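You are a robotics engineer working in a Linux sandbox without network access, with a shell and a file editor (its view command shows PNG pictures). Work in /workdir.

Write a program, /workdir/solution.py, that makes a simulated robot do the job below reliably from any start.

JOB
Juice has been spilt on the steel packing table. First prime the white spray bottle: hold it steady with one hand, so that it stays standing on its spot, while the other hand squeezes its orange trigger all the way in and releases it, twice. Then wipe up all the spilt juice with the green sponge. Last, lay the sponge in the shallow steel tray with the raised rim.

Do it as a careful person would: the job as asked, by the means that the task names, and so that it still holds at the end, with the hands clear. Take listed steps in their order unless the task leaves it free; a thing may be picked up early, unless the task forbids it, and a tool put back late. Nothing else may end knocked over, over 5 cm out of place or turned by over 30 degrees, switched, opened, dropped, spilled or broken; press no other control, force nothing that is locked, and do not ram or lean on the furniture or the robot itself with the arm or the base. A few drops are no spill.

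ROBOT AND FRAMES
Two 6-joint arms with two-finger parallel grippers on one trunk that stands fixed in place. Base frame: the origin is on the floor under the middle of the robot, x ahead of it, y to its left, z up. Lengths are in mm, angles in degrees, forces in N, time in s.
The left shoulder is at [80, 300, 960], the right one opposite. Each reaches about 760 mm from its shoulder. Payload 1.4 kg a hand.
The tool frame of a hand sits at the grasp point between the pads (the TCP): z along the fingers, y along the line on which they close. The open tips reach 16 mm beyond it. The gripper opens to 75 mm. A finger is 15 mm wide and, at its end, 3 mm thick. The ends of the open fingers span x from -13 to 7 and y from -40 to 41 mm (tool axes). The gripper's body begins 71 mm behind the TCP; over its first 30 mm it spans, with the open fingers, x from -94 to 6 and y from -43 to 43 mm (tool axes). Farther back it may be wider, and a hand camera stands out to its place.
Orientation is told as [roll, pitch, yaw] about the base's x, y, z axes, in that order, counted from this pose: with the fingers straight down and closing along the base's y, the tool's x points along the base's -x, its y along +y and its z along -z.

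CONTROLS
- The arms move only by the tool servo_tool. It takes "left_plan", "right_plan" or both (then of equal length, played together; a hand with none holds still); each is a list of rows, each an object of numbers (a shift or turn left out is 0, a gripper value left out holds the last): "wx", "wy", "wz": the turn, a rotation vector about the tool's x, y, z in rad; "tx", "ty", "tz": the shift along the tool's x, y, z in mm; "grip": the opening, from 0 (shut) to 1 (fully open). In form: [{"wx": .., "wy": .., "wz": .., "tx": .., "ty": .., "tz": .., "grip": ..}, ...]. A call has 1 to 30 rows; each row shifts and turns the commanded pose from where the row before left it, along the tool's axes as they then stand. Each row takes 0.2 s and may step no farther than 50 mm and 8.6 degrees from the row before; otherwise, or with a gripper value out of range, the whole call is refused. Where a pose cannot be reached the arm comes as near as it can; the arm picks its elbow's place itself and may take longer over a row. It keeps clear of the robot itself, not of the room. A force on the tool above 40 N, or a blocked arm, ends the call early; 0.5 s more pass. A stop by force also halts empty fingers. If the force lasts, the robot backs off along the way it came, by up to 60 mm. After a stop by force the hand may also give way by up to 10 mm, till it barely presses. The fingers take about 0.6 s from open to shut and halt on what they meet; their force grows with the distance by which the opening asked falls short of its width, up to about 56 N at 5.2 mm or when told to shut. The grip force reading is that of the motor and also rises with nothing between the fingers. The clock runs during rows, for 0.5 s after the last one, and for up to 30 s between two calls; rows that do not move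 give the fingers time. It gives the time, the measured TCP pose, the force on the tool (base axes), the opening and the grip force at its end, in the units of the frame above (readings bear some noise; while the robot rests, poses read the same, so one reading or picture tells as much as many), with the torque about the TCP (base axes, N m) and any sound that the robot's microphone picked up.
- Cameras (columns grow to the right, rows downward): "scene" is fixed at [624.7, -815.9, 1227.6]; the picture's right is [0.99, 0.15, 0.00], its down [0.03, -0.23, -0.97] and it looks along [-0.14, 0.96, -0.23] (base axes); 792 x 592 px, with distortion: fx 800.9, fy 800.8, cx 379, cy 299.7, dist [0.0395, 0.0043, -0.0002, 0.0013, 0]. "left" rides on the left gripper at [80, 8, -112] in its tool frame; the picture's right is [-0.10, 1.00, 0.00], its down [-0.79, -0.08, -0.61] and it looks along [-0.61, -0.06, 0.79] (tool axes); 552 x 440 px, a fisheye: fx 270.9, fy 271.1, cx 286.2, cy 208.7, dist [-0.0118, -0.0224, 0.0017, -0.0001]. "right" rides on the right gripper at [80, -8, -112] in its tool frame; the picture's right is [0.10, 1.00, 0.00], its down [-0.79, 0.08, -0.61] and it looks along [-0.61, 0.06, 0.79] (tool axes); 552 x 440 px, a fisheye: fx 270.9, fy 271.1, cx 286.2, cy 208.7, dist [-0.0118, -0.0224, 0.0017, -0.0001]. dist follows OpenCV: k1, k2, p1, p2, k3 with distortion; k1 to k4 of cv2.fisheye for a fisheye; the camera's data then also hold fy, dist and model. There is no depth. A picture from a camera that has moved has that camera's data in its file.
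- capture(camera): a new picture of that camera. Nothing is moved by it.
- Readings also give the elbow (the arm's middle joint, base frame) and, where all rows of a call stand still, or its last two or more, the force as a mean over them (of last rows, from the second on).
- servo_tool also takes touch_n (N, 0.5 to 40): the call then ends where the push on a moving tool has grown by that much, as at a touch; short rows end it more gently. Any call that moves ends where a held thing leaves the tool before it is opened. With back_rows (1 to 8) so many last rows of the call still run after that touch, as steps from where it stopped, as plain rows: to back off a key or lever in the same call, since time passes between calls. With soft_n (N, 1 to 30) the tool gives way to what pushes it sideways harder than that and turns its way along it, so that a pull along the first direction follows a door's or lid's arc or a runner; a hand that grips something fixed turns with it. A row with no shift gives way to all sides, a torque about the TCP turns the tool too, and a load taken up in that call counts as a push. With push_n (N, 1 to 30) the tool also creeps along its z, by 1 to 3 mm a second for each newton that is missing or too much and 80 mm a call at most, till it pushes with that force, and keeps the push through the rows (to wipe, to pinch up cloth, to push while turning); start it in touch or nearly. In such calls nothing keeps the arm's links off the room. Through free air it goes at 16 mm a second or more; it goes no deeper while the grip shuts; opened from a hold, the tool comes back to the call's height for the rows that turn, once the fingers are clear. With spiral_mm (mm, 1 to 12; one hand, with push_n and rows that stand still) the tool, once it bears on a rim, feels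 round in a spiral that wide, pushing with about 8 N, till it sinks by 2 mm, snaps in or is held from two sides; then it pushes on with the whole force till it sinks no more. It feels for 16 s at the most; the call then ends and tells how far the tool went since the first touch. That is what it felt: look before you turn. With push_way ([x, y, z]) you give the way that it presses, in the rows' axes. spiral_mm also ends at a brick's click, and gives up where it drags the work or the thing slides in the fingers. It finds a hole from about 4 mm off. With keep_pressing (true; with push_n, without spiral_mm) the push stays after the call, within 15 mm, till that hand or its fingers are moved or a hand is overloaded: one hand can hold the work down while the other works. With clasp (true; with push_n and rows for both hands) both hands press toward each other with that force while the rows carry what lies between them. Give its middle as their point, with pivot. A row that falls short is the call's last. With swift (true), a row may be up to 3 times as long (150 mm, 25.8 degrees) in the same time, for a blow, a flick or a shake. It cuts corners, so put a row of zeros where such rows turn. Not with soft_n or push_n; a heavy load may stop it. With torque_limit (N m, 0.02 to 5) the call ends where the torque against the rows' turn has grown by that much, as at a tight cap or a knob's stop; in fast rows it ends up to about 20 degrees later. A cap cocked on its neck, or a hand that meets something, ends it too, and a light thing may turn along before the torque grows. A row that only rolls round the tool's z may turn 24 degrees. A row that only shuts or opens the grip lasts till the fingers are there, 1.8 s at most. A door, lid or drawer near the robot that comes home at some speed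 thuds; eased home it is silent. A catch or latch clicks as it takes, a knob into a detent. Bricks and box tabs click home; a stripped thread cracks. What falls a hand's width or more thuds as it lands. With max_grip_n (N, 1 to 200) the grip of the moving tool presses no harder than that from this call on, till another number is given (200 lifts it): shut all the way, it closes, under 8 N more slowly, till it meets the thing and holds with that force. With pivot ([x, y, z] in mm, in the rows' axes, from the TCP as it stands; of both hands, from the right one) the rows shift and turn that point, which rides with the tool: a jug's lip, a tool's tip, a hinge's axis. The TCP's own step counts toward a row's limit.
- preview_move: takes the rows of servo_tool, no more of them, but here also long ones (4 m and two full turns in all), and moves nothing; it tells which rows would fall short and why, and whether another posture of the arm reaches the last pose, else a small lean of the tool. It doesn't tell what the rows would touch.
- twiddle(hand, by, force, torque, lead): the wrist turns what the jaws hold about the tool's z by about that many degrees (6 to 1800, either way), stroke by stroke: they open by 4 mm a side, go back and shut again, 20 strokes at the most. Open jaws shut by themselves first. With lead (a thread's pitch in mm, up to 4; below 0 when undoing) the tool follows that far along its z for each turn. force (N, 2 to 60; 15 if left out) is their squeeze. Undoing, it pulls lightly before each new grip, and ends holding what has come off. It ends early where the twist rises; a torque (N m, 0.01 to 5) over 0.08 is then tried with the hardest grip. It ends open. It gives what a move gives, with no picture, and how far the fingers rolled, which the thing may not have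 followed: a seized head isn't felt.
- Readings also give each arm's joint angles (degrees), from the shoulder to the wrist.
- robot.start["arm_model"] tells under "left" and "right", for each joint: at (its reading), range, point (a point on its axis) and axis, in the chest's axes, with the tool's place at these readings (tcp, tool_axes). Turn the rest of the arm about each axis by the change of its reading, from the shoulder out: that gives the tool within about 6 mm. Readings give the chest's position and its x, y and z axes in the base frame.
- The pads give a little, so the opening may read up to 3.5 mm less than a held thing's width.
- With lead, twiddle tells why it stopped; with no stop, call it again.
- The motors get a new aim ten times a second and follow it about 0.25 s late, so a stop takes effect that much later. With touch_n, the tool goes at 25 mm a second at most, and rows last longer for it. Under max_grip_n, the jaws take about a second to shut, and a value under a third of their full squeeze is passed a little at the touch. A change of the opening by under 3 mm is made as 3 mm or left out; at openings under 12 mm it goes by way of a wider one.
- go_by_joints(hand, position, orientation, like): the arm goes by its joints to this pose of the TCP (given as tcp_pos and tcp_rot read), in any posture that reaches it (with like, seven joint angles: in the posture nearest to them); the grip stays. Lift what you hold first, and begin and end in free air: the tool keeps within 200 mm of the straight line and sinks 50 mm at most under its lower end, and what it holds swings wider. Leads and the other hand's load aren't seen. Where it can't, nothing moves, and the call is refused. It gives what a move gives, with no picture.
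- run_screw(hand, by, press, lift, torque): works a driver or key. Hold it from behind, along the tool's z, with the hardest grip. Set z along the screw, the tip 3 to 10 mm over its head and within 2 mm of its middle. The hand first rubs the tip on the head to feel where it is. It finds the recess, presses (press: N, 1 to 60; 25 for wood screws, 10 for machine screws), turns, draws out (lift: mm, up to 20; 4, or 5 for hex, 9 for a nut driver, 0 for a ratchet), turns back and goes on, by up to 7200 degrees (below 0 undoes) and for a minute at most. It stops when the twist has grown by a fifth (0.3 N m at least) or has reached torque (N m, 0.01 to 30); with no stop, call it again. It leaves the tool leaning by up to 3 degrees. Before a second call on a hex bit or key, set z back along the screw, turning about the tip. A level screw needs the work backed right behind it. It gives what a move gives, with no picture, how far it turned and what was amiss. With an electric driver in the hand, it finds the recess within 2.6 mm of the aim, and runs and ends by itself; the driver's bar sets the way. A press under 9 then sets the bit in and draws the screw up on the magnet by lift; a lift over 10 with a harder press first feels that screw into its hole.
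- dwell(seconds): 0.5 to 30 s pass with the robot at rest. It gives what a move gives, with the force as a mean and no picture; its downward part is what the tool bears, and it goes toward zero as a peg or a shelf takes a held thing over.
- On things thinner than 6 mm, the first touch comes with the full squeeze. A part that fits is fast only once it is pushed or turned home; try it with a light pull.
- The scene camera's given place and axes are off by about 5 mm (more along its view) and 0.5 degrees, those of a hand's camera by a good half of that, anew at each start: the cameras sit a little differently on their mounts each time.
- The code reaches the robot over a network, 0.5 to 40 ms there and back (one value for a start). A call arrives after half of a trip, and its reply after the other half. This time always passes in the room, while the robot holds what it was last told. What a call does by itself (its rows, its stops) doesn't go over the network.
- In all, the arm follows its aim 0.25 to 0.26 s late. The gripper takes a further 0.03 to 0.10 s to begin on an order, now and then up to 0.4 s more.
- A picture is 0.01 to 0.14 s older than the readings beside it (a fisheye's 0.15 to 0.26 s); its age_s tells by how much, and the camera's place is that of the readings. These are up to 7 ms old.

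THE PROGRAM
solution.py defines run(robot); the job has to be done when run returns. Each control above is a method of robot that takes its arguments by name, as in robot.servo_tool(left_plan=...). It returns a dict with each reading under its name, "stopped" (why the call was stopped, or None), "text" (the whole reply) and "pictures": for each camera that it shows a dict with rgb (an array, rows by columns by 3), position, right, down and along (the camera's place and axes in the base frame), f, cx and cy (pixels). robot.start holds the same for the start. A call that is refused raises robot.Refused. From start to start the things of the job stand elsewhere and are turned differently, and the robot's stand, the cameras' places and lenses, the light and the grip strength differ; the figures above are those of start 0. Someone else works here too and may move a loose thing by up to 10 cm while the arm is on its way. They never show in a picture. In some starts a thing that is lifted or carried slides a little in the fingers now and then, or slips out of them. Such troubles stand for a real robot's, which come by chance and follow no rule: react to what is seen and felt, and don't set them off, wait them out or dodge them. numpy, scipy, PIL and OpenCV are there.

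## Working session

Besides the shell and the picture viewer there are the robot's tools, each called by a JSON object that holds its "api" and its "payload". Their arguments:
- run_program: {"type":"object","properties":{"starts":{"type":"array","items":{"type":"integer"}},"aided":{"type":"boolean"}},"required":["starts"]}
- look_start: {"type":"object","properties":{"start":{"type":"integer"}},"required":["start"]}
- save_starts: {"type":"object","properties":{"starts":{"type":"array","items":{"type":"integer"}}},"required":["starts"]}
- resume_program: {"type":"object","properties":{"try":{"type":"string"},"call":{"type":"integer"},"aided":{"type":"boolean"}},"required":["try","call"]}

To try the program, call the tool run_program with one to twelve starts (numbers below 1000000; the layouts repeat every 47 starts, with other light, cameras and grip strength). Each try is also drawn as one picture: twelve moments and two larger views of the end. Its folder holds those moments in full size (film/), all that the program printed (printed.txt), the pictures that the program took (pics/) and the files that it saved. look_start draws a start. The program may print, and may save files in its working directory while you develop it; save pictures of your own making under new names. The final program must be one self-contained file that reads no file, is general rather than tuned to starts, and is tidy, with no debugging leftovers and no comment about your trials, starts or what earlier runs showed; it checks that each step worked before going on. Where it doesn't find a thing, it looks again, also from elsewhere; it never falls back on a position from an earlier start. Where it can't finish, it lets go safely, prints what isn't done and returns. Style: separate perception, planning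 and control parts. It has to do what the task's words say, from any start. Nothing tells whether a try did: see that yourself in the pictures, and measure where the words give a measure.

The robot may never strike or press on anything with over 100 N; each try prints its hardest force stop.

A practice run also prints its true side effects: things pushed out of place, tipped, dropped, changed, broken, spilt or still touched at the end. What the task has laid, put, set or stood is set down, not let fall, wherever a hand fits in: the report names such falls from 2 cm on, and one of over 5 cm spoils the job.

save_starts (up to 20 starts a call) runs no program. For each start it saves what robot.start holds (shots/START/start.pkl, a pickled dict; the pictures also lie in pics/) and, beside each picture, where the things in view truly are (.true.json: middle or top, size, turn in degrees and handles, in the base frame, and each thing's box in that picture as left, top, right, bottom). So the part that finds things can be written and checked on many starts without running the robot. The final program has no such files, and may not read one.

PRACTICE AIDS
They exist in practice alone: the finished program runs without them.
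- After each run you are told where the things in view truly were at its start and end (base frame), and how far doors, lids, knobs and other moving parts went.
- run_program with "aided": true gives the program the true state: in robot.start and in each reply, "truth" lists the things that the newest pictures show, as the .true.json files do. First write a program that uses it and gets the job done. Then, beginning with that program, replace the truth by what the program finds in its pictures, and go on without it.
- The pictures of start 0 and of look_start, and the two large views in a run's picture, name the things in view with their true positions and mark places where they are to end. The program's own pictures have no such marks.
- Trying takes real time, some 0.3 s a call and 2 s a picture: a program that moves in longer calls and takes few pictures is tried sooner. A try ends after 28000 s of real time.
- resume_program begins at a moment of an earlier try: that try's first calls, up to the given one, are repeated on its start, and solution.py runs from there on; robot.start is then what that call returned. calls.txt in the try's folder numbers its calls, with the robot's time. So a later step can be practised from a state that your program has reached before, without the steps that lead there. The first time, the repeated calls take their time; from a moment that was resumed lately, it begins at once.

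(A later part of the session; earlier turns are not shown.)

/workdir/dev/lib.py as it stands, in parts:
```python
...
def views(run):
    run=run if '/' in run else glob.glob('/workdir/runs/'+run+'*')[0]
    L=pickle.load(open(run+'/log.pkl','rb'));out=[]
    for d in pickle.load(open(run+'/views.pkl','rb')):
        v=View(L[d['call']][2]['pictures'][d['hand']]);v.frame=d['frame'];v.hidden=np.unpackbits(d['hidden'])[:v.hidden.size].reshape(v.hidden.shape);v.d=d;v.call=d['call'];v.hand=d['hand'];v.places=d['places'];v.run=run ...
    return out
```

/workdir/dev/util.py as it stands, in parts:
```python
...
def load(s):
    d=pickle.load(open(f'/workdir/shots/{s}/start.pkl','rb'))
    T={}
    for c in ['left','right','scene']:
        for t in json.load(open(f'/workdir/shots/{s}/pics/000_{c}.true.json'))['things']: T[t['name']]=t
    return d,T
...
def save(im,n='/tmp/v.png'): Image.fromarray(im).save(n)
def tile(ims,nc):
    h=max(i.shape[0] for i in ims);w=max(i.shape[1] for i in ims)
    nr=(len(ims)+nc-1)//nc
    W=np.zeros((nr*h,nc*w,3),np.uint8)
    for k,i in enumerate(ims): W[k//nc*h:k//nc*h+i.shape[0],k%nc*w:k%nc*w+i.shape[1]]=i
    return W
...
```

{"api": "run_program", "payload": {"starts": [347,348,349,350,351,352,353,354,355,356,357,358], "aided": false}}

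```text
start 347: the program ran to its end; ended at 278 s after 178 calls; force stops 0; side effects: none; picture: runs/030_start347/film.png
truly, at the start (base frame, mm): spray bottle middle [604.0, 139.0, 1035.0], turned 110.0 degrees; third spray bottle trigger middle [616.0, 104.0, 1125.0], turned to -0.0 degrees (shut 0.0, open 20.0); sponge middle [480.0, 80.0, 915.0]; shallow steel tray middle [618.0, -260.0, 911.0], turned 0.0 degrees; label scale print button middle [585.0, -538.0, 919.0], slid to -0.0 (shut 0.0, open 3.0); label scale tare button middle [585.0, -572.0, 919.0], slid to -0.0 (shut 0.0, open 3.0); label scale middle [695.0, -480.0, 909.0], turned -90.0 degrees
truly, at the end (base frame, mm): spray bottle middle [602.0, 137.0, 1035.0], turned 110.0 degrees; third spray bottle trigger middle [614.0, 102.0, 1125.0], turned to -0.0 degrees (shut 0.0, open 20.0); sponge middle [615.0, -258.0, 919.0]; shallow steel tray middle [618.0, -260.0, 911.0], turned 0.0 degrees; bag sealer bar middle [763.0, -27.0, 1019.0], turned to 22.0 degrees (shut 0.0, open 22.0)
truly, parts that move: third spray bottle trigger turns from 0 (shut) to 20 (open) degrees: -0 at the start, -0 to 20 on the way, -0 at the end; label scale print button slides from 0 (shut) to 3 (open) mm: -0 at the start, -0 to -0 on the way, -0 at the end; label scale tare button slides from 0 (shut) to 3 (open) mm: -0 at the start, -0 to -0 on the way, -0 at the end; bag sealer bar turns from 0 (shut) to 22 (open) degrees: 22 at the start, 22 to 22 on the way, 22 at the end; stopcock turns from 90 (shut) to 0 (open) degrees: 0 at the start, 0 to 0 on the way, 0 at the end; label scale pan slides from 0 (shut) to 9 (open) mm: 0.2 at the start, 0.2 to 0.2 on the way, 0.2 at the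 end
Done.

start 348: the program ran to its end; ended at 359 s after 244 calls; force stops 0; side effects: none; picture: runs/030_start348/film.png
truly, at the start (base frame, mm): spray bottle middle [653.0, 205.0, 1035.0], turned 166.0 degrees; third spray bottle trigger middle [689.0, 196.0, 1125.0], turned to -0.0 degrees (shut 0.0, open 20.0); sponge middle [530.0, 130.0, 915.0]; shallow steel tray middle [589.0, -210.0, 911.0], turned -172.0 degrees; label scale print button middle [585.0, -488.0, 919.0], slid to -0.0 (shut 0.0, open 3.0); label scale tare button middle [585.0, -522.0, 919.0], slid to -0.0 (shut 0.0, open 3.0); label scale middle [695.0, -430.0, 909.0], turned -90.0 degrees; label scale pan middle [719.0, -430.0, 929.0], slid to 0.2 (shut 0.0, open 9.0); rye loaf middle [528.0, -700.0, 937.0], turned 20.0 degrees
truly, at the end (base frame, mm): spray bottle middle [650.0, 208.0, 1035.0], turned 166.0 degrees; third spray bottle trigger middle [686.0, 199.0, 1125.0], turned to -0.0 degrees (shut 0.0, open 20.0); sponge middle [589.0, -210.0, 919.0]; shallow steel tray middle [589.0, -210.0, 911.0], turned -172.0 degrees; label scale print button middle [585.0, -488.0, 919.0], slid to -0.0 (shut 0.0, open 3.0); label scale tare button middle [585.0, -522.0, 919.0], slid to -0.0 (shut 0.0, open 3.0)
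truly, parts that move: third spray bottle trigger turns from 0 (shut) to 20 (open) degrees: -0 at the start, -0 to 20 on the way, -0 at the end; label scale print button slides from 0 (shut) to 3 (open) mm: -0 at the start, -0 to -0 on the way, -0 at the end; label scale tare button slides from 0 (shut) to 3 (open) mm: -0 at the start, -0 to -0 on the way, -0 at the end; label scale pan slides from 0 (shut) to 9 (open) mm: 0.2 at the start, 0.2 to 0.2 on the way, 0.2 at the end; bag sealer bar turns from 0 (shut) to 22 (open) degrees: 22 at the start, 22 to 22 on the way, 22 at the end; stopcock turns from 90 (shut) to 0 (open) degrees: 0 at the start, 0 to 0 on the way, 0 at the end
The two hands cannot both get at the bottle as it stands; for the priming it is moved by 0 mm and turned by 60 degrees.
Done.

start 349: the program ran to its end; ended at 266 s after 161 calls; force stops 0; side effects: none; picture: runs/030_start349/film.png
truly, at the start (base frame, mm): spray bottle middle [589.0, 205.0, 1035.0], turned 5.0 degrees; third spray bottle trigger middle [552.0, 202.0, 1125.0], turned to -0.0 degrees (shut 0.0, open 20.0); sponge middle [480.0, 130.0, 915.0]; shallow steel tray middle [574.0, -202.0, 911.0], turned -88.0 degrees; label scale print button middle [603.0, -488.0, 919.0], slid to -0.0 (shut 0.0, open 3.0); label scale tare button middle [603.0, -522.0, 919.0], slid to -0.0 (shut 0.0, open 3.0); label scale middle [713.0, -430.0, 909.0], turned -90.0 degrees
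truly, at the end (base frame, mm): spray bottle middle [589.0, 204.0, 1035.0], turned 5.0 degrees; third spray bottle trigger middle [552.0, 201.0, 1125.0], turned to -0.0 degrees (shut 0.0, open 20.0); sponge middle [572.0, -194.0, 919.0]; shallow steel tray middle [574.0, -202.0, 911.0], turned -88.0 degrees; bag sealer bar middle [763.0, 23.0, 1019.0], turned to 22.0 degrees (shut 0.0, open 22.0); label scale print button middle [603.0, -488.0, 919.0], slid to -0.0 (shut 0.0, open 3.0)
truly, parts that move: third spray bottle trigger turns from 0 (shut) to 20 (open) degrees: -0 at the start, -0 to 20 on the way, -0 at the end; label scale print button slides from 0 (shut) to 3 (open) mm: -0 at the start, -0 to -0 on the way, -0 at the end; label scale tare button slides from 0 (shut) to 3 (open) mm: -0 at the start, -0 to -0 on the way, -0 at the end; bag sealer bar turns from 0 (shut) to 22 (open) degrees: 22 at the start, 22 to 22 on the way, 22 at the end; label scale pan slides from 0 (shut) to 9 (open) mm: 0.2 at the start, 0.2 to 0.2 on the way, 0.2 at the end
Done.

start 350: the program ran to its end; ended at 357 s after 240 calls; force stops 0; side effects: none; picture: runs/030_start350/film.png
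truly, at the start (base frame, mm): spray bottle middle [615.0, 215.0, 1035.0], turned -166.0 degrees; third spray bottle trigger middle [651.0, 223.0, 1125.0], turned to -0.0 degrees (shut 0.0, open 20.0); sponge middle [480.0, 130.0, 915.0]; shallow steel tray middle [600.0, -203.0, 911.0], turned -108.0 degrees; label scale print button middle [567.0, -521.0, 919.0], slid to -0.0 (shut 0.0, open 3.0); label scale tare button middle [567.0, -555.0, 919.0], slid to -0.0 (shut 0.0, open 3.0); label scale middle [677.0, -463.0, 909.0], turned -90.0 degrees; label scale pan middle [701.0, -463.0, 929.0], slid to 0.2 (shut 0.0, open 9.0)
truly, at the end (base frame, mm): spray bottle middle [615.0, 216.0, 1035.0], turned -167.0 degrees; third spray bottle trigger middle [651.0, 224.0, 1125.0], turned to -0.0 degrees (shut 0.0, open 20.0); sponge middle [604.0, -189.0, 919.0]; shallow steel tray middle [600.0, -203.0, 911.0], turned -108.0 degrees; bag sealer bar middle [763.0, 23.0, 1019.0], turned to 22.0 degrees (shut 0.0, open 22.0); label scale print button middle [567.0, -521.0, 919.0], slid to -0.0 (shut 0.0, open 3.0)
truly, parts that move: third spray bottle trigger turns from 0 (shut) to 20 (open) degrees: -0 at the start, -0 to 20 on the way, -0 at the end; label scale print button slides from 0 (shut) to 3 (open) mm: -0 at the start, -0 to -0 on the way, -0 at the end; label scale tare button slides from 0 (shut) to 3 (open) mm: -0 at the start, -0 to -0 on the way, -0 at the end; label scale pan slides from 0 (shut) to 9 (open) mm: 0.2 at the start, 0.2 to 0.2 on the way, 0.2 at the end; bag sealer bar turns from 0 (shut) to 22 (open) degrees: 22 at the start, 22 to 22 on the way, 22 at the end; stopcock turns from 90 (shut) to 0 (open) degrees: 0 at the start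, 0 to 0 on the way, 0 at the end
The two hands cannot both get at the bottle as it stands; for the priming it is moved by 0 mm and turned by 45 degrees.
Done.

start 351: the program ran to its end; ended at 563 s after 387 calls; force stops 0; side effects: none; picture: runs/030_start351/film.png
truly, at the start (base frame, mm): spray bottle middle [819.0, 215.0, 1035.0], turned -159.0 degrees; third spray bottle trigger middle [854.0, 228.0, 1125.0], turned to -0.0 degrees (shut 0.0, open 20.0); sponge middle [480.0, 130.0, 915.0]; shallow steel tray middle [609.0, -217.0, 911.0], turned 176.0 degrees; label scale print button middle [596.0, -488.0, 919.0], slid to -0.0 (shut 0.0, open 3.0); label scale tare button middle [596.0, -522.0, 919.0], slid to -0.0 (shut 0.0, open 3.0); label scale middle [706.0, -430.0, 909.0], turned -90.0 degrees; label scale pan middle [730.0, -430.0, 929.0], slid to 0.2 (shut 0.0, open 9.0)
truly, at the end (base frame, mm): spray bottle middle [821.0, 213.0, 1035.0], turned -170.0 degrees; third spray bottle trigger middle [858.0, 219.0, 1125.0], turned to -0.0 degrees (shut 0.0, open 20.0); sponge middle [609.0, -209.0, 919.0]; shallow steel tray middle [609.0, -217.0, 911.0], turned 176.0 degrees; label scale print button middle [596.0, -488.0, 919.0], slid to -0.0 (shut 0.0, open 3.0); bag sealer bar middle [763.0, 23.0, 1019.0], turned to 22.0 degrees (shut 0.0, open 22.0)
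truly, parts that move: third spray bottle trigger turns from 0 (shut) to 20 (open) degrees: -0 at the start, -0 to 20 on the way, -0 at the end; label scale print button slides from 0 (shut) to 3 (open) mm: -0 at the start, -0 to -0 on the way, -0 at the end; label scale tare button slides from 0 (shut) to 3 (open) mm: -0 at the start, -0 to -0 on the way, -0 at the end; label scale pan slides from 0 (shut) to 9 (open) mm: 0.2 at the start, 0.2 to 0.2 on the way, 0.2 at the end; bag sealer bar turns from 0 (shut) to 22 (open) degrees: 22 at the start, 22 to 22 on the way, 22 at the end; stopcock turns from 90 (shut) to 0 (open) degrees: 0 at the start, 0 to 0 on the way, 0 at the end
The two hands cannot both get at the bottle as it stands; for the priming it is moved by 148 mm and turned by 15 degrees.
Done.

start 352: the program ran to its end; ended at 260 s after 159 calls; force stops 0; side effects: none; picture: runs/030_start352/film.png
truly, at the start (base frame, mm): spray bottle middle [585.0, 192.0, 1035.0], turned 162.0 degrees; third spray bottle trigger middle [620.0, 181.0, 1125.0], turned to -0.0 degrees (shut 0.0, open 20.0); sponge middle [430.0, 130.0, 915.0]; shallow steel tray middle [574.0, -184.0, 911.0], turned 162.0 degrees; label scale print button middle [555.0, -488.0, 919.0], slid to -0.0 (shut 0.0, open 3.0); label scale tare button middle [555.0, -522.0, 919.0], slid to -0.0 (shut 0.0, open 3.0); label scale middle [665.0, -430.0, 909.0], turned -90.0 degrees; label scale pan middle [689.0, -430.0, 929.0], slid to 0.2 (shut 0.0, open 9.0); bag sealer bar middle [713.0, 23.0, 1019.0], turned to 22.0 degrees (shut 0.0, open 22.0); rye loaf middle [498.0, -700.0, 937.0], turned 20.0 degrees
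truly, at the end (base frame, mm): spray bottle middle [585.0, 189.0, 1035.0], turned 162.0 degrees; third spray bottle trigger middle [620.0, 177.0, 1125.0], turned to -0.0 degrees (shut 0.0, open 20.0); sponge middle [574.0, -171.0, 919.0]; shallow steel tray middle [574.0, -184.0, 911.0], turned 162.0 degrees; bag sealer bar middle [713.0, 23.0, 1019.0], turned to 22.0 degrees (shut 0.0, open 22.0); label scale print button middle [555.0, -488.0, 919.0], slid to -0.0 (shut 0.0, open 3.0); label scale tare button middle [555.0, -522.0, 919.0], slid to -0.0 (shut 0.0, open 3.0); label scale middle [665.0, -430.0, 909.0], turned -90.0 degrees
truly, parts that move: third spray bottle trigger turns from 0 (shut) to 20 (open) degrees: -0 at the start, -0 to 20 on the way, -0 at the end; label scale print button slides from 0 (shut) to 3 (open) mm: -0 at the start, -0 to -0 on the way, -0 at the end; label scale tare button slides from 0 (shut) to 3 (open) mm: -0 at the start, -0 to -0 on the way, -0 at the end; label scale pan slides from 0 (shut) to 9 (open) mm: 0.2 at the start, 0.2 to 0.2 on the way, 0.2 at the end; bag sealer bar turns from 0 (shut) to 22 (open) degrees: 22 at the start, 22 to 22 on the way, 22 at the end; stopcock turns from 90 (shut) to 0 (open) degrees: 0 at the start, 0 to 0 on the way, 0 at the end
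Done.

start 353: the program ran to its end; ended at 406 s after 266 calls; force stops 0; side effects: none; picture: runs/030_start353/film.png
truly, at the start (base frame, mm): spray bottle middle [698.0, 178.0, 1035.0], turned -126.0 degrees; third spray bottle trigger middle [720.0, 208.0, 1125.0], turned to -0.0 degrees (shut 0.0, open 20.0); sponge middle [480.0, 130.0, 915.0]; shallow steel tray middle [560.0, -196.0, 911.0], turned -14.0 degrees; label scale print button middle [534.0, -488.0, 919.0], slid to -0.0 (shut 0.0, open 3.0); label scale tare button middle [534.0, -522.0, 919.0], slid to -0.0 (shut 0.0, open 3.0); label scale middle [644.0, -430.0, 909.0], turned -90.0 degrees; label scale pan middle [668.0, -430.0, 929.0], slid to 0.2 (shut 0.0, open 9.0); rye loaf middle [477.0, -700.0, 937.0], turned 20.0 degrees
truly, at the end (base frame, mm): spray bottle middle [699.0, 179.0, 1035.0], turned -126.0 degrees; third spray bottle trigger middle [720.0, 208.0, 1125.0], turned to -0.0 degrees (shut 0.0, open 20.0); sponge middle [568.0, -196.0, 919.0]; shallow steel tray middle [560.0, -196.0, 911.0], turned -14.0 degrees; label scale print button middle [534.0, -488.0, 919.0], slid to -0.0 (shut 0.0, open 3.0); label scale middle [644.0, -430.0, 909.0], turned -90.0 degrees; label scale tare button middle [534.0, -522.0, 919.0], slid to -0.0 (shut 0.0, open 3.0); bag sealer bar middle [763.0, 23.0, 1019.0], turned to 22.0 degrees (shut 0.0, open 22.0); label scale pan middle [668.0, -430.0, 929.0], slid to 0.2 (shut 0.0, open 9.0)
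truly, parts that move: third spray bottle trigger turns from 0 (shut) to 20 (open) degrees: -0 at the start, -0 to 20 on the way, -0 at the end; label scale print button slides from 0 (shut) to 3 (open) mm: -0 at the start, -0 to -0 on the way, -0 at the end; label scale tare button slides from 0 (shut) to 3 (open) mm: -0 at the start, -0 to -0 on the way, -0 at the end; label scale pan slides from 0 (shut) to 9 (open) mm: 0.2 at the start, 0.2 to 0.2 on the way, 0.2 at the end; bag sealer bar turns from 0 (shut) to 22 (open) degrees: 22 at the start, 22 to 22 on the way, 22 at the end; stopcock turns from 90 (shut) to 0 (open) degrees: 0 at the start, 0 to 0 on the way, 0 at the end
The two hands cannot both get at the bottle as it stands; for the priming it is moved by 18 mm and turned by 15 degrees.
Done.

start 354: the program ran to its end; ended at 270 s after 164 calls; force stops 0; side effects: none; picture: runs/030_start354/film.png
truly, at the start (base frame, mm): spray bottle middle [568.0, 179.0, 1035.0], turned -59.0 degrees; third spray bottle trigger middle [549.0, 211.0, 1125.0], turned to -0.0 degrees (shut 0.0, open 20.0); sponge middle [430.0, 130.0, 915.0]; shallow steel tray middle [552.0, -196.0, 911.0], turned -86.0 degrees; label scale print button middle [543.0, -488.0, 919.0], slid to -0.0 (shut 0.0, open 3.0); label scale tare button middle [543.0, -522.0, 919.0], slid to -0.0 (shut 0.0, open 3.0); label scale middle [653.0, -430.0, 909.0], turned -90.0 degrees; label scale pan middle [677.0, -430.0, 929.0], slid to 0.2 (shut 0.0, open 9.0); bag sealer bar middle [713.0, 23.0, 1019.0], turned to 22.0 degrees (shut 0.0, open 22.0); rye loaf middle [486.0, -700.0, 937.0], turned 20.0 degrees
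truly, at the end (base frame, mm): spray bottle middle [566.0, 177.0, 1035.0], turned -60.0 degrees; third spray bottle trigger middle [548.0, 209.0, 1125.0], turned to -0.0 degrees (shut 0.0, open 20.0); sponge middle [554.0, -190.0, 919.0]; shallow steel tray middle [552.0, -196.0, 911.0], turned -86.0 degrees; bag sealer bar middle [713.0, 23.0, 1019.0], turned to 22.0 degrees (shut 0.0, open 22.0); label scale print button middle [543.0, -488.0, 919.0], slid to -0.0 (shut 0.0, open 3.0); label scale tare button middle [543.0, -522.0, 919.0], slid to -0.0 (shut 0.0, open 3.0); label scale middle [653.0, -430.0, 909.0], turned -90.0 degrees; label scale pan middle [677.0, -430.0, 929.0], slid to 0.2 (shut 0.0, open 9.0)
truly, parts that move: third spray bottle trigger turns from 0 (shut) to 20 (open) degrees: -0 at the start, -0 to 20 on the way, -0 at the end; label scale print button slides from 0 (shut) to 3 (open) mm: -0 at the start, -0 to -0 on the way, -0 at the end; label scale tare button slides from 0 (shut) to 3 (open) mm: -0 at the start, -0 to -0 on the way, -0 at the end; label scale pan slides from 0 (shut) to 9 (open) mm: 0.2 at the start, 0.2 to 0.2 on the way, 0.2 at the end; bag sealer bar turns from 0 (shut) to 22 (open) degrees: 22 at the start, 22 to 22 on the way, 22 at the end; stopcock turns from 90 (shut) to 0 (open) degrees: 0 at the start, 0 to 0 on the way, 0 at the end
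Done.

start 355: the program ran to its end; ended at 454 s after 315 calls; force stops 0; side effects: none; picture: runs/030_start355/film.png
truly, at the start (base frame, mm): spray bottle middle [753.0, 169.0, 1035.0], turned -105.0 degrees; third spray bottle trigger middle [762.0, 205.0, 1125.0], turned to -0.0 degrees (shut 0.0, open 20.0); sponge middle [530.0, 130.0, 915.0]; shallow steel tray middle [564.0, -195.0, 911.0], turned 86.0 degrees; label scale print button middle [582.0, -488.0, 919.0], slid to -0.0 (shut 0.0, open 3.0); label scale tare button middle [582.0, -522.0, 919.0], slid to -0.0 (shut 0.0, open 3.0); label scale middle [692.0, -430.0, 909.0], turned -90.0 degrees; label scale pan middle [716.0, -430.0, 929.0], slid to 0.2 (shut 0.0, open 9.0); rye loaf middle [525.0, -700.0, 937.0], turned 20.0 degrees
truly, at the end (base frame, mm): spray bottle middle [755.0, 169.0, 1035.0], turned -104.0 degrees; third spray bottle trigger middle [764.0, 205.0, 1125.0], turned to -0.0 degrees (shut 0.0, open 20.0); sponge middle [566.0, -188.0, 919.0]; shallow steel tray middle [564.0, -195.0, 911.0], turned 86.0 degrees; label scale print button middle [582.0, -488.0, 919.0], slid to -0.0 (shut 0.0, open 3.0); label scale tare button middle [582.0, -522.0, 919.0], slid to -0.0 (shut 0.0, open 3.0)
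truly, parts that move: third spray bottle trigger turns from 0 (shut) to 20 (open) degrees: -0 at the start, -0 to 20 on the way, -0 at the end; label scale print button slides from 0 (shut) to 3 (open) mm: -0 at the start, -0 to -0 on the way, -0 at the end; label scale tare button slides from 0 (shut) to 3 (open) mm: -0 at the start, -0 to -0 on the way, -0 at the end; label scale pan slides from 0 (shut) to 9 (open) mm: 0.2 at the start, 0.2 to 0.2 on the way, 0.2 at the end; bag sealer bar turns from 0 (shut) to 22 (open) degrees: 22 at the start, 22 to 22 on the way, 22 at the end; stopcock turns from 90 (shut) to 0 (open) degrees: 0 at the start, 0 to 0 on the way, 0 at the end
The two hands cannot both get at the bottle as it stands; for the priming it is moved by 43 mm and turned by 45 degrees.
Done.

start 356: the program ran to its end; ended at 262 s after 159 calls; force stops 0; side effects: none; picture: runs/030_start356/film.png
truly, at the start (base frame, mm): spray bottle middle [595.0, 126.0, 1035.0], turned -2.0 degrees; third spray bottle trigger middle [558.0, 127.0, 1125.0], turned to -0.0 degrees (shut 0.0, open 20.0); sponge middle [430.0, 180.0, 915.0]; shallow steel tray middle [482.0, -154.0, 911.0], turned 174.0 degrees; label scale print button middle [558.0, -438.0, 919.0], slid to -0.0 (shut 0.0, open 3.0); label scale tare button middle [558.0, -472.0, 919.0], slid to -0.0 (shut 0.0, open 3.0); label scale middle [668.0, -380.0, 909.0], turned -90.0 degrees; label scale pan middle [692.0, -380.0, 929.0], slid to 0.2 (shut 0.0, open 9.0); rye loaf middle [501.0, -650.0, 937.0], turned 20.0 degrees
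truly, at the end (base frame, mm): spray bottle middle [595.0, 127.0, 1035.0], turned -3.0 degrees; third spray bottle trigger middle [559.0, 128.0, 1125.0], turned to -0.0 degrees (shut 0.0, open 20.0); sponge middle [484.0, -152.0, 919.0]; shallow steel tray middle [482.0, -154.0, 911.0], turned 174.0 degrees; bag sealer bar middle [713.0, 73.0, 1019.0], turned to 22.0 degrees (shut 0.0, open 22.0); label scale print button middle [558.0, -438.0, 919.0], slid to -0.0 (shut 0.0, open 3.0); label scale tare button middle [558.0, -472.0, 919.0], slid to -0.0 (shut 0.0, open 3.0); label scale middle [668.0, -380.0, 909.0], turned -90.0 degrees; label scale pan middle [692.0, -380.0, 929.0], slid to 0.2 (shut 0.0, open 9.0)
truly, parts that move: third spray bottle trigger turns from 0 (shut) to 20 (open) degrees: -0 at the start, -0 to 20 on the way, -0 at the end; label scale print button slides from 0 (shut) to 3 (open) mm: -0 at the start, -0 to -0 on the way, -0 at the end; label scale tare button slides from 0 (shut) to 3 (open) mm: -0 at the start, -0 to -0 on the way, -0 at the end; label scale pan slides from 0 (shut) to 9 (open) mm: 0.2 at the start, 0.2 to 0.2 on the way, 0.2 at the end; bag sealer bar turns from 0 (shut) to 22 (open) degrees: 22 at the start, 22 to 22 on the way, 22 at the end
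Done.

start 357: the program ran to its end; ended at 262 s after 160 calls; force stops 0; side effects: none; picture: runs/030_start357/film.png
truly, at the start (base frame, mm): spray bottle middle [568.0, 188.0, 1035.0], turned -161.0 degrees; third spray bottle trigger middle [603.0, 200.0, 1125.0], turned to -0.0 degrees (shut 0.0, open 20.0); sponge middle [430.0, 130.0, 915.0]; shallow steel tray middle [590.0, -177.0, 911.0], turned -176.0 degrees; label scale print button middle [552.0, -488.0, 919.0], slid to -0.0 (shut 0.0, open 3.0); label scale tare button middle [552.0, -522.0, 919.0], slid to -0.0 (shut 0.0, open 3.0); label scale middle [662.0, -430.0, 909.0], turned -90.0 degrees; label scale pan middle [686.0, -430.0, 929.0], slid to 0.2 (shut 0.0, open 9.0); bag sealer bar middle [713.0, 23.0, 1019.0], turned to 22.0 degrees (shut 0.0, open 22.0); rye loaf middle [495.0, -700.0, 937.0], turned 20.0 degrees
truly, at the end (base frame, mm): spray bottle middle [569.0, 190.0, 1035.0], turned -158.0 degrees; third spray bottle trigger middle [603.0, 204.0, 1125.0], turned to -0.0 degrees (shut 0.0, open 20.0); sponge middle [590.0, -178.0, 919.0]; shallow steel tray middle [590.0, -177.0, 911.0], turned -176.0 degrees; bag sealer bar middle [713.0, 23.0, 1019.0], turned to 22.0 degrees (shut 0.0, open 22.0); label scale print button middle [552.0, -488.0, 919.0], slid to -0.0 (shut 0.0, open 3.0); label scale tare button middle [552.0, -522.0, 919.0], slid to -0.0 (shut 0.0, open 3.0); label scale middle [662.0, -430.0, 909.0], turned -90.0 degrees
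truly, parts that move: third spray bottle trigger turns from 0 (shut) to 20 (open) degrees: -0 at the start, -0 to 20 on the way, -0 at the end; label scale print button slides from 0 (shut) to 3 (open) mm: -0 at the start, -0 to -0 on the way, -0 at the end; label scale tare button slides from 0 (shut) to 3 (open) mm: -0 at the start, -0 to -0 on the way, -0 at the end; label scale pan slides from 0 (shut) to 9 (open) mm: 0.2 at the start, 0.2 to 0.2 on the way, 0.2 at the end; bag sealer bar turns from 0 (shut) to 22 (open) degrees: 22 at the start, 22 to 22 on the way, 22 at the end; stopcock turns from 90 (shut) to 0 (open) degrees: 0 at the start, 0 to 0 on the way, 0 at the end
Done.

start 358: the program ran to its end; ended at 259 s after 155 calls; force stops 0; side effects: none; picture: runs/030_start358/film.png
truly, at the start (base frame, mm): spray bottle middle [642.0, 26.0, 1035.0], turned 128.0 degrees; third spray bottle trigger middle [664.0, -3.0, 1125.0], turned to -0.0 degrees (shut 0.0, open 20.0); sponge middle [430.0, 80.0, 915.0]; shallow steel tray middle [575.0, -255.0, 911.0], turned 175.0 degrees; label scale print button middle [566.0, -538.0, 919.0], slid to -0.0 (shut 0.0, open 3.0); label scale tare button middle [566.0, -572.0, 919.0], slid to -0.0 (shut 0.0, open 3.0); label scale middle [676.0, -480.0, 909.0], turned -90.0 degrees; label scale pan middle [700.0, -480.0, 929.0], slid to 0.2 (shut 0.0, open 9.0)
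truly, at the end (base frame, mm): spray bottle middle [641.0, 26.0, 1035.0], turned 128.0 degrees; third spray bottle trigger middle [664.0, -3.0, 1125.0], turned to -0.0 degrees (shut 0.0, open 20.0); sponge middle [573.0, -259.0, 919.0]; shallow steel tray middle [575.0, -255.0, 911.0], turned 175.0 degrees; bag sealer bar middle [713.0, -27.0, 1019.0], turned to 22.0 degrees (shut 0.0, open 22.0)
truly, parts that move: third spray bottle trigger turns from 0 (shut) to 20 (open) degrees: -0 at the start, -0 to 20 on the way, -0 at the end; label scale print button slides from 0 (shut) to 3 (open) mm: -0 at the start, -0 to -0 on the way, -0 at the end; label scale tare button slides from 0 (shut) to 3 (open) mm: -0 at the start, -0 to -0 on the way, -0 at the end; label scale pan slides from 0 (shut) to 9 (open) mm: 0.2 at the start, 0.2 to 0.2 on the way, 0.2 at the end; bag sealer bar turns from 0 (shut) to 22 (open) degrees: 22 at the start, 22 to 22 on the way, 22 at the end; stopcock turns from 90 (shut) to 0 (open) degrees: 0 at the start, 0 to 0 on the way, 0 at the end
Done.
```

```bash
cd /workdir && ls runs/030_start347 runs/030_start347/film; ls runs/030_start347/pics | head -8; ls runs/030_start347/pics | tail -8; f=$(ls runs/030_start347/pics/*.json | tail -1); cat $f; cp solution.py old/solution_final_030.py
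```

```text
runs/030_start347:
calls.txt
film
film.png
pics
printed.txt
solution.py

runs/030_start347/film:
00_0s.png
01_31s.png
02_48s.png
03_58s.png
04_75s.png
05_92s.png
06_112s.png
07_149s.png
08_176s.png
09_201s.png
10_240s.png
11_278s.png
000_left.json
000_left.png
000_right.json
000_right.png
000_scene.json
000_scene.png
006_left.json
006_left.png
205_left.json
205_left.png
206_right.json
206_right.png
207_left.json
207_left.png
208_right.json
208_right.png
{"position": [244.7, -217.3, 1178.6], "right": [-0.195, 0.9808, 0.0078], "down": [0.4032, 0.0729, 0.9122], "along": [0.8941, 0.1811, -0.4096], "f": 270.9, "cx": 286.2, "cy": 208.7, "fy": 271.1, "dist": [-0.0118, -0.0224, 0.0017, -0.0001], "model": "fisheye", "age_s": 0.165}
```

```bash
cd /workdir && cat > dev/clean2.py <<'E'
"""before/after crops round the spill from the program's own pictures (final build)"""
import sys,glob,cv2,numpy as np
from util import save,tile
ims=[]
for run in sorted(sum([glob.glob('/workdir/runs/'+a+'*') for a in sys.argv[1:]],[])):
    R=sorted(glob.glob(run+'/pics/*_right.png'));first=cv2.imread(R[1])[::-1,::-1,::-1]
    f=first.astype(float)+1;o=(f[...,0]-f[...,2])/(f[...,0]+f[...,2])
    import json
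    J=[json.load(open(p[:-3]+'json')) for p in R]
    near=[i for i in range(2,len(R)) if np.linalg.norm(np.subtract(J[i]['position'],J[1]['position']))<25 and np.dot(J[i]['along'],J[1]['along'])>.98]
    last=cv2.imread(R[near[-1]])[::-1,::-1,::-1]
    l=last.astype(float)+1;ol=(l[...,0]-l[...,2])/(l[...,0]+l[...,2])
    d=cv2.GaussianBlur(o*(f.sum(2)>200),(0,0),6)-cv2.dilate(cv2.GaussianBlur(ol,(0,0),6),np.ones((31,31)));d[:215]=0;d[380:]=0
    y,x=np.unravel_index(d.argmax(),d.shape)
    for im in (first,last):
        c=cv2.getRectSubPix(np.ascontiguousarray(im),(200,130),(float(x+25),float(y-15)));c=cv2.resize(c,None,fx=2,fy=2,interpolation=cv2.INTER_CUBIC)
        cv2.putText(c,run.split('start')[1],(3,16),0,.6,(255,255,0),2);ims.append(c)
save(tile(ims,4))
E
cd dev && python3 clean2.py 030 && ls -la /tmp/v.png
```

```text
-rw-r--r-- 1 agent agent 2042756 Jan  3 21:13 /tmp/v.png
```

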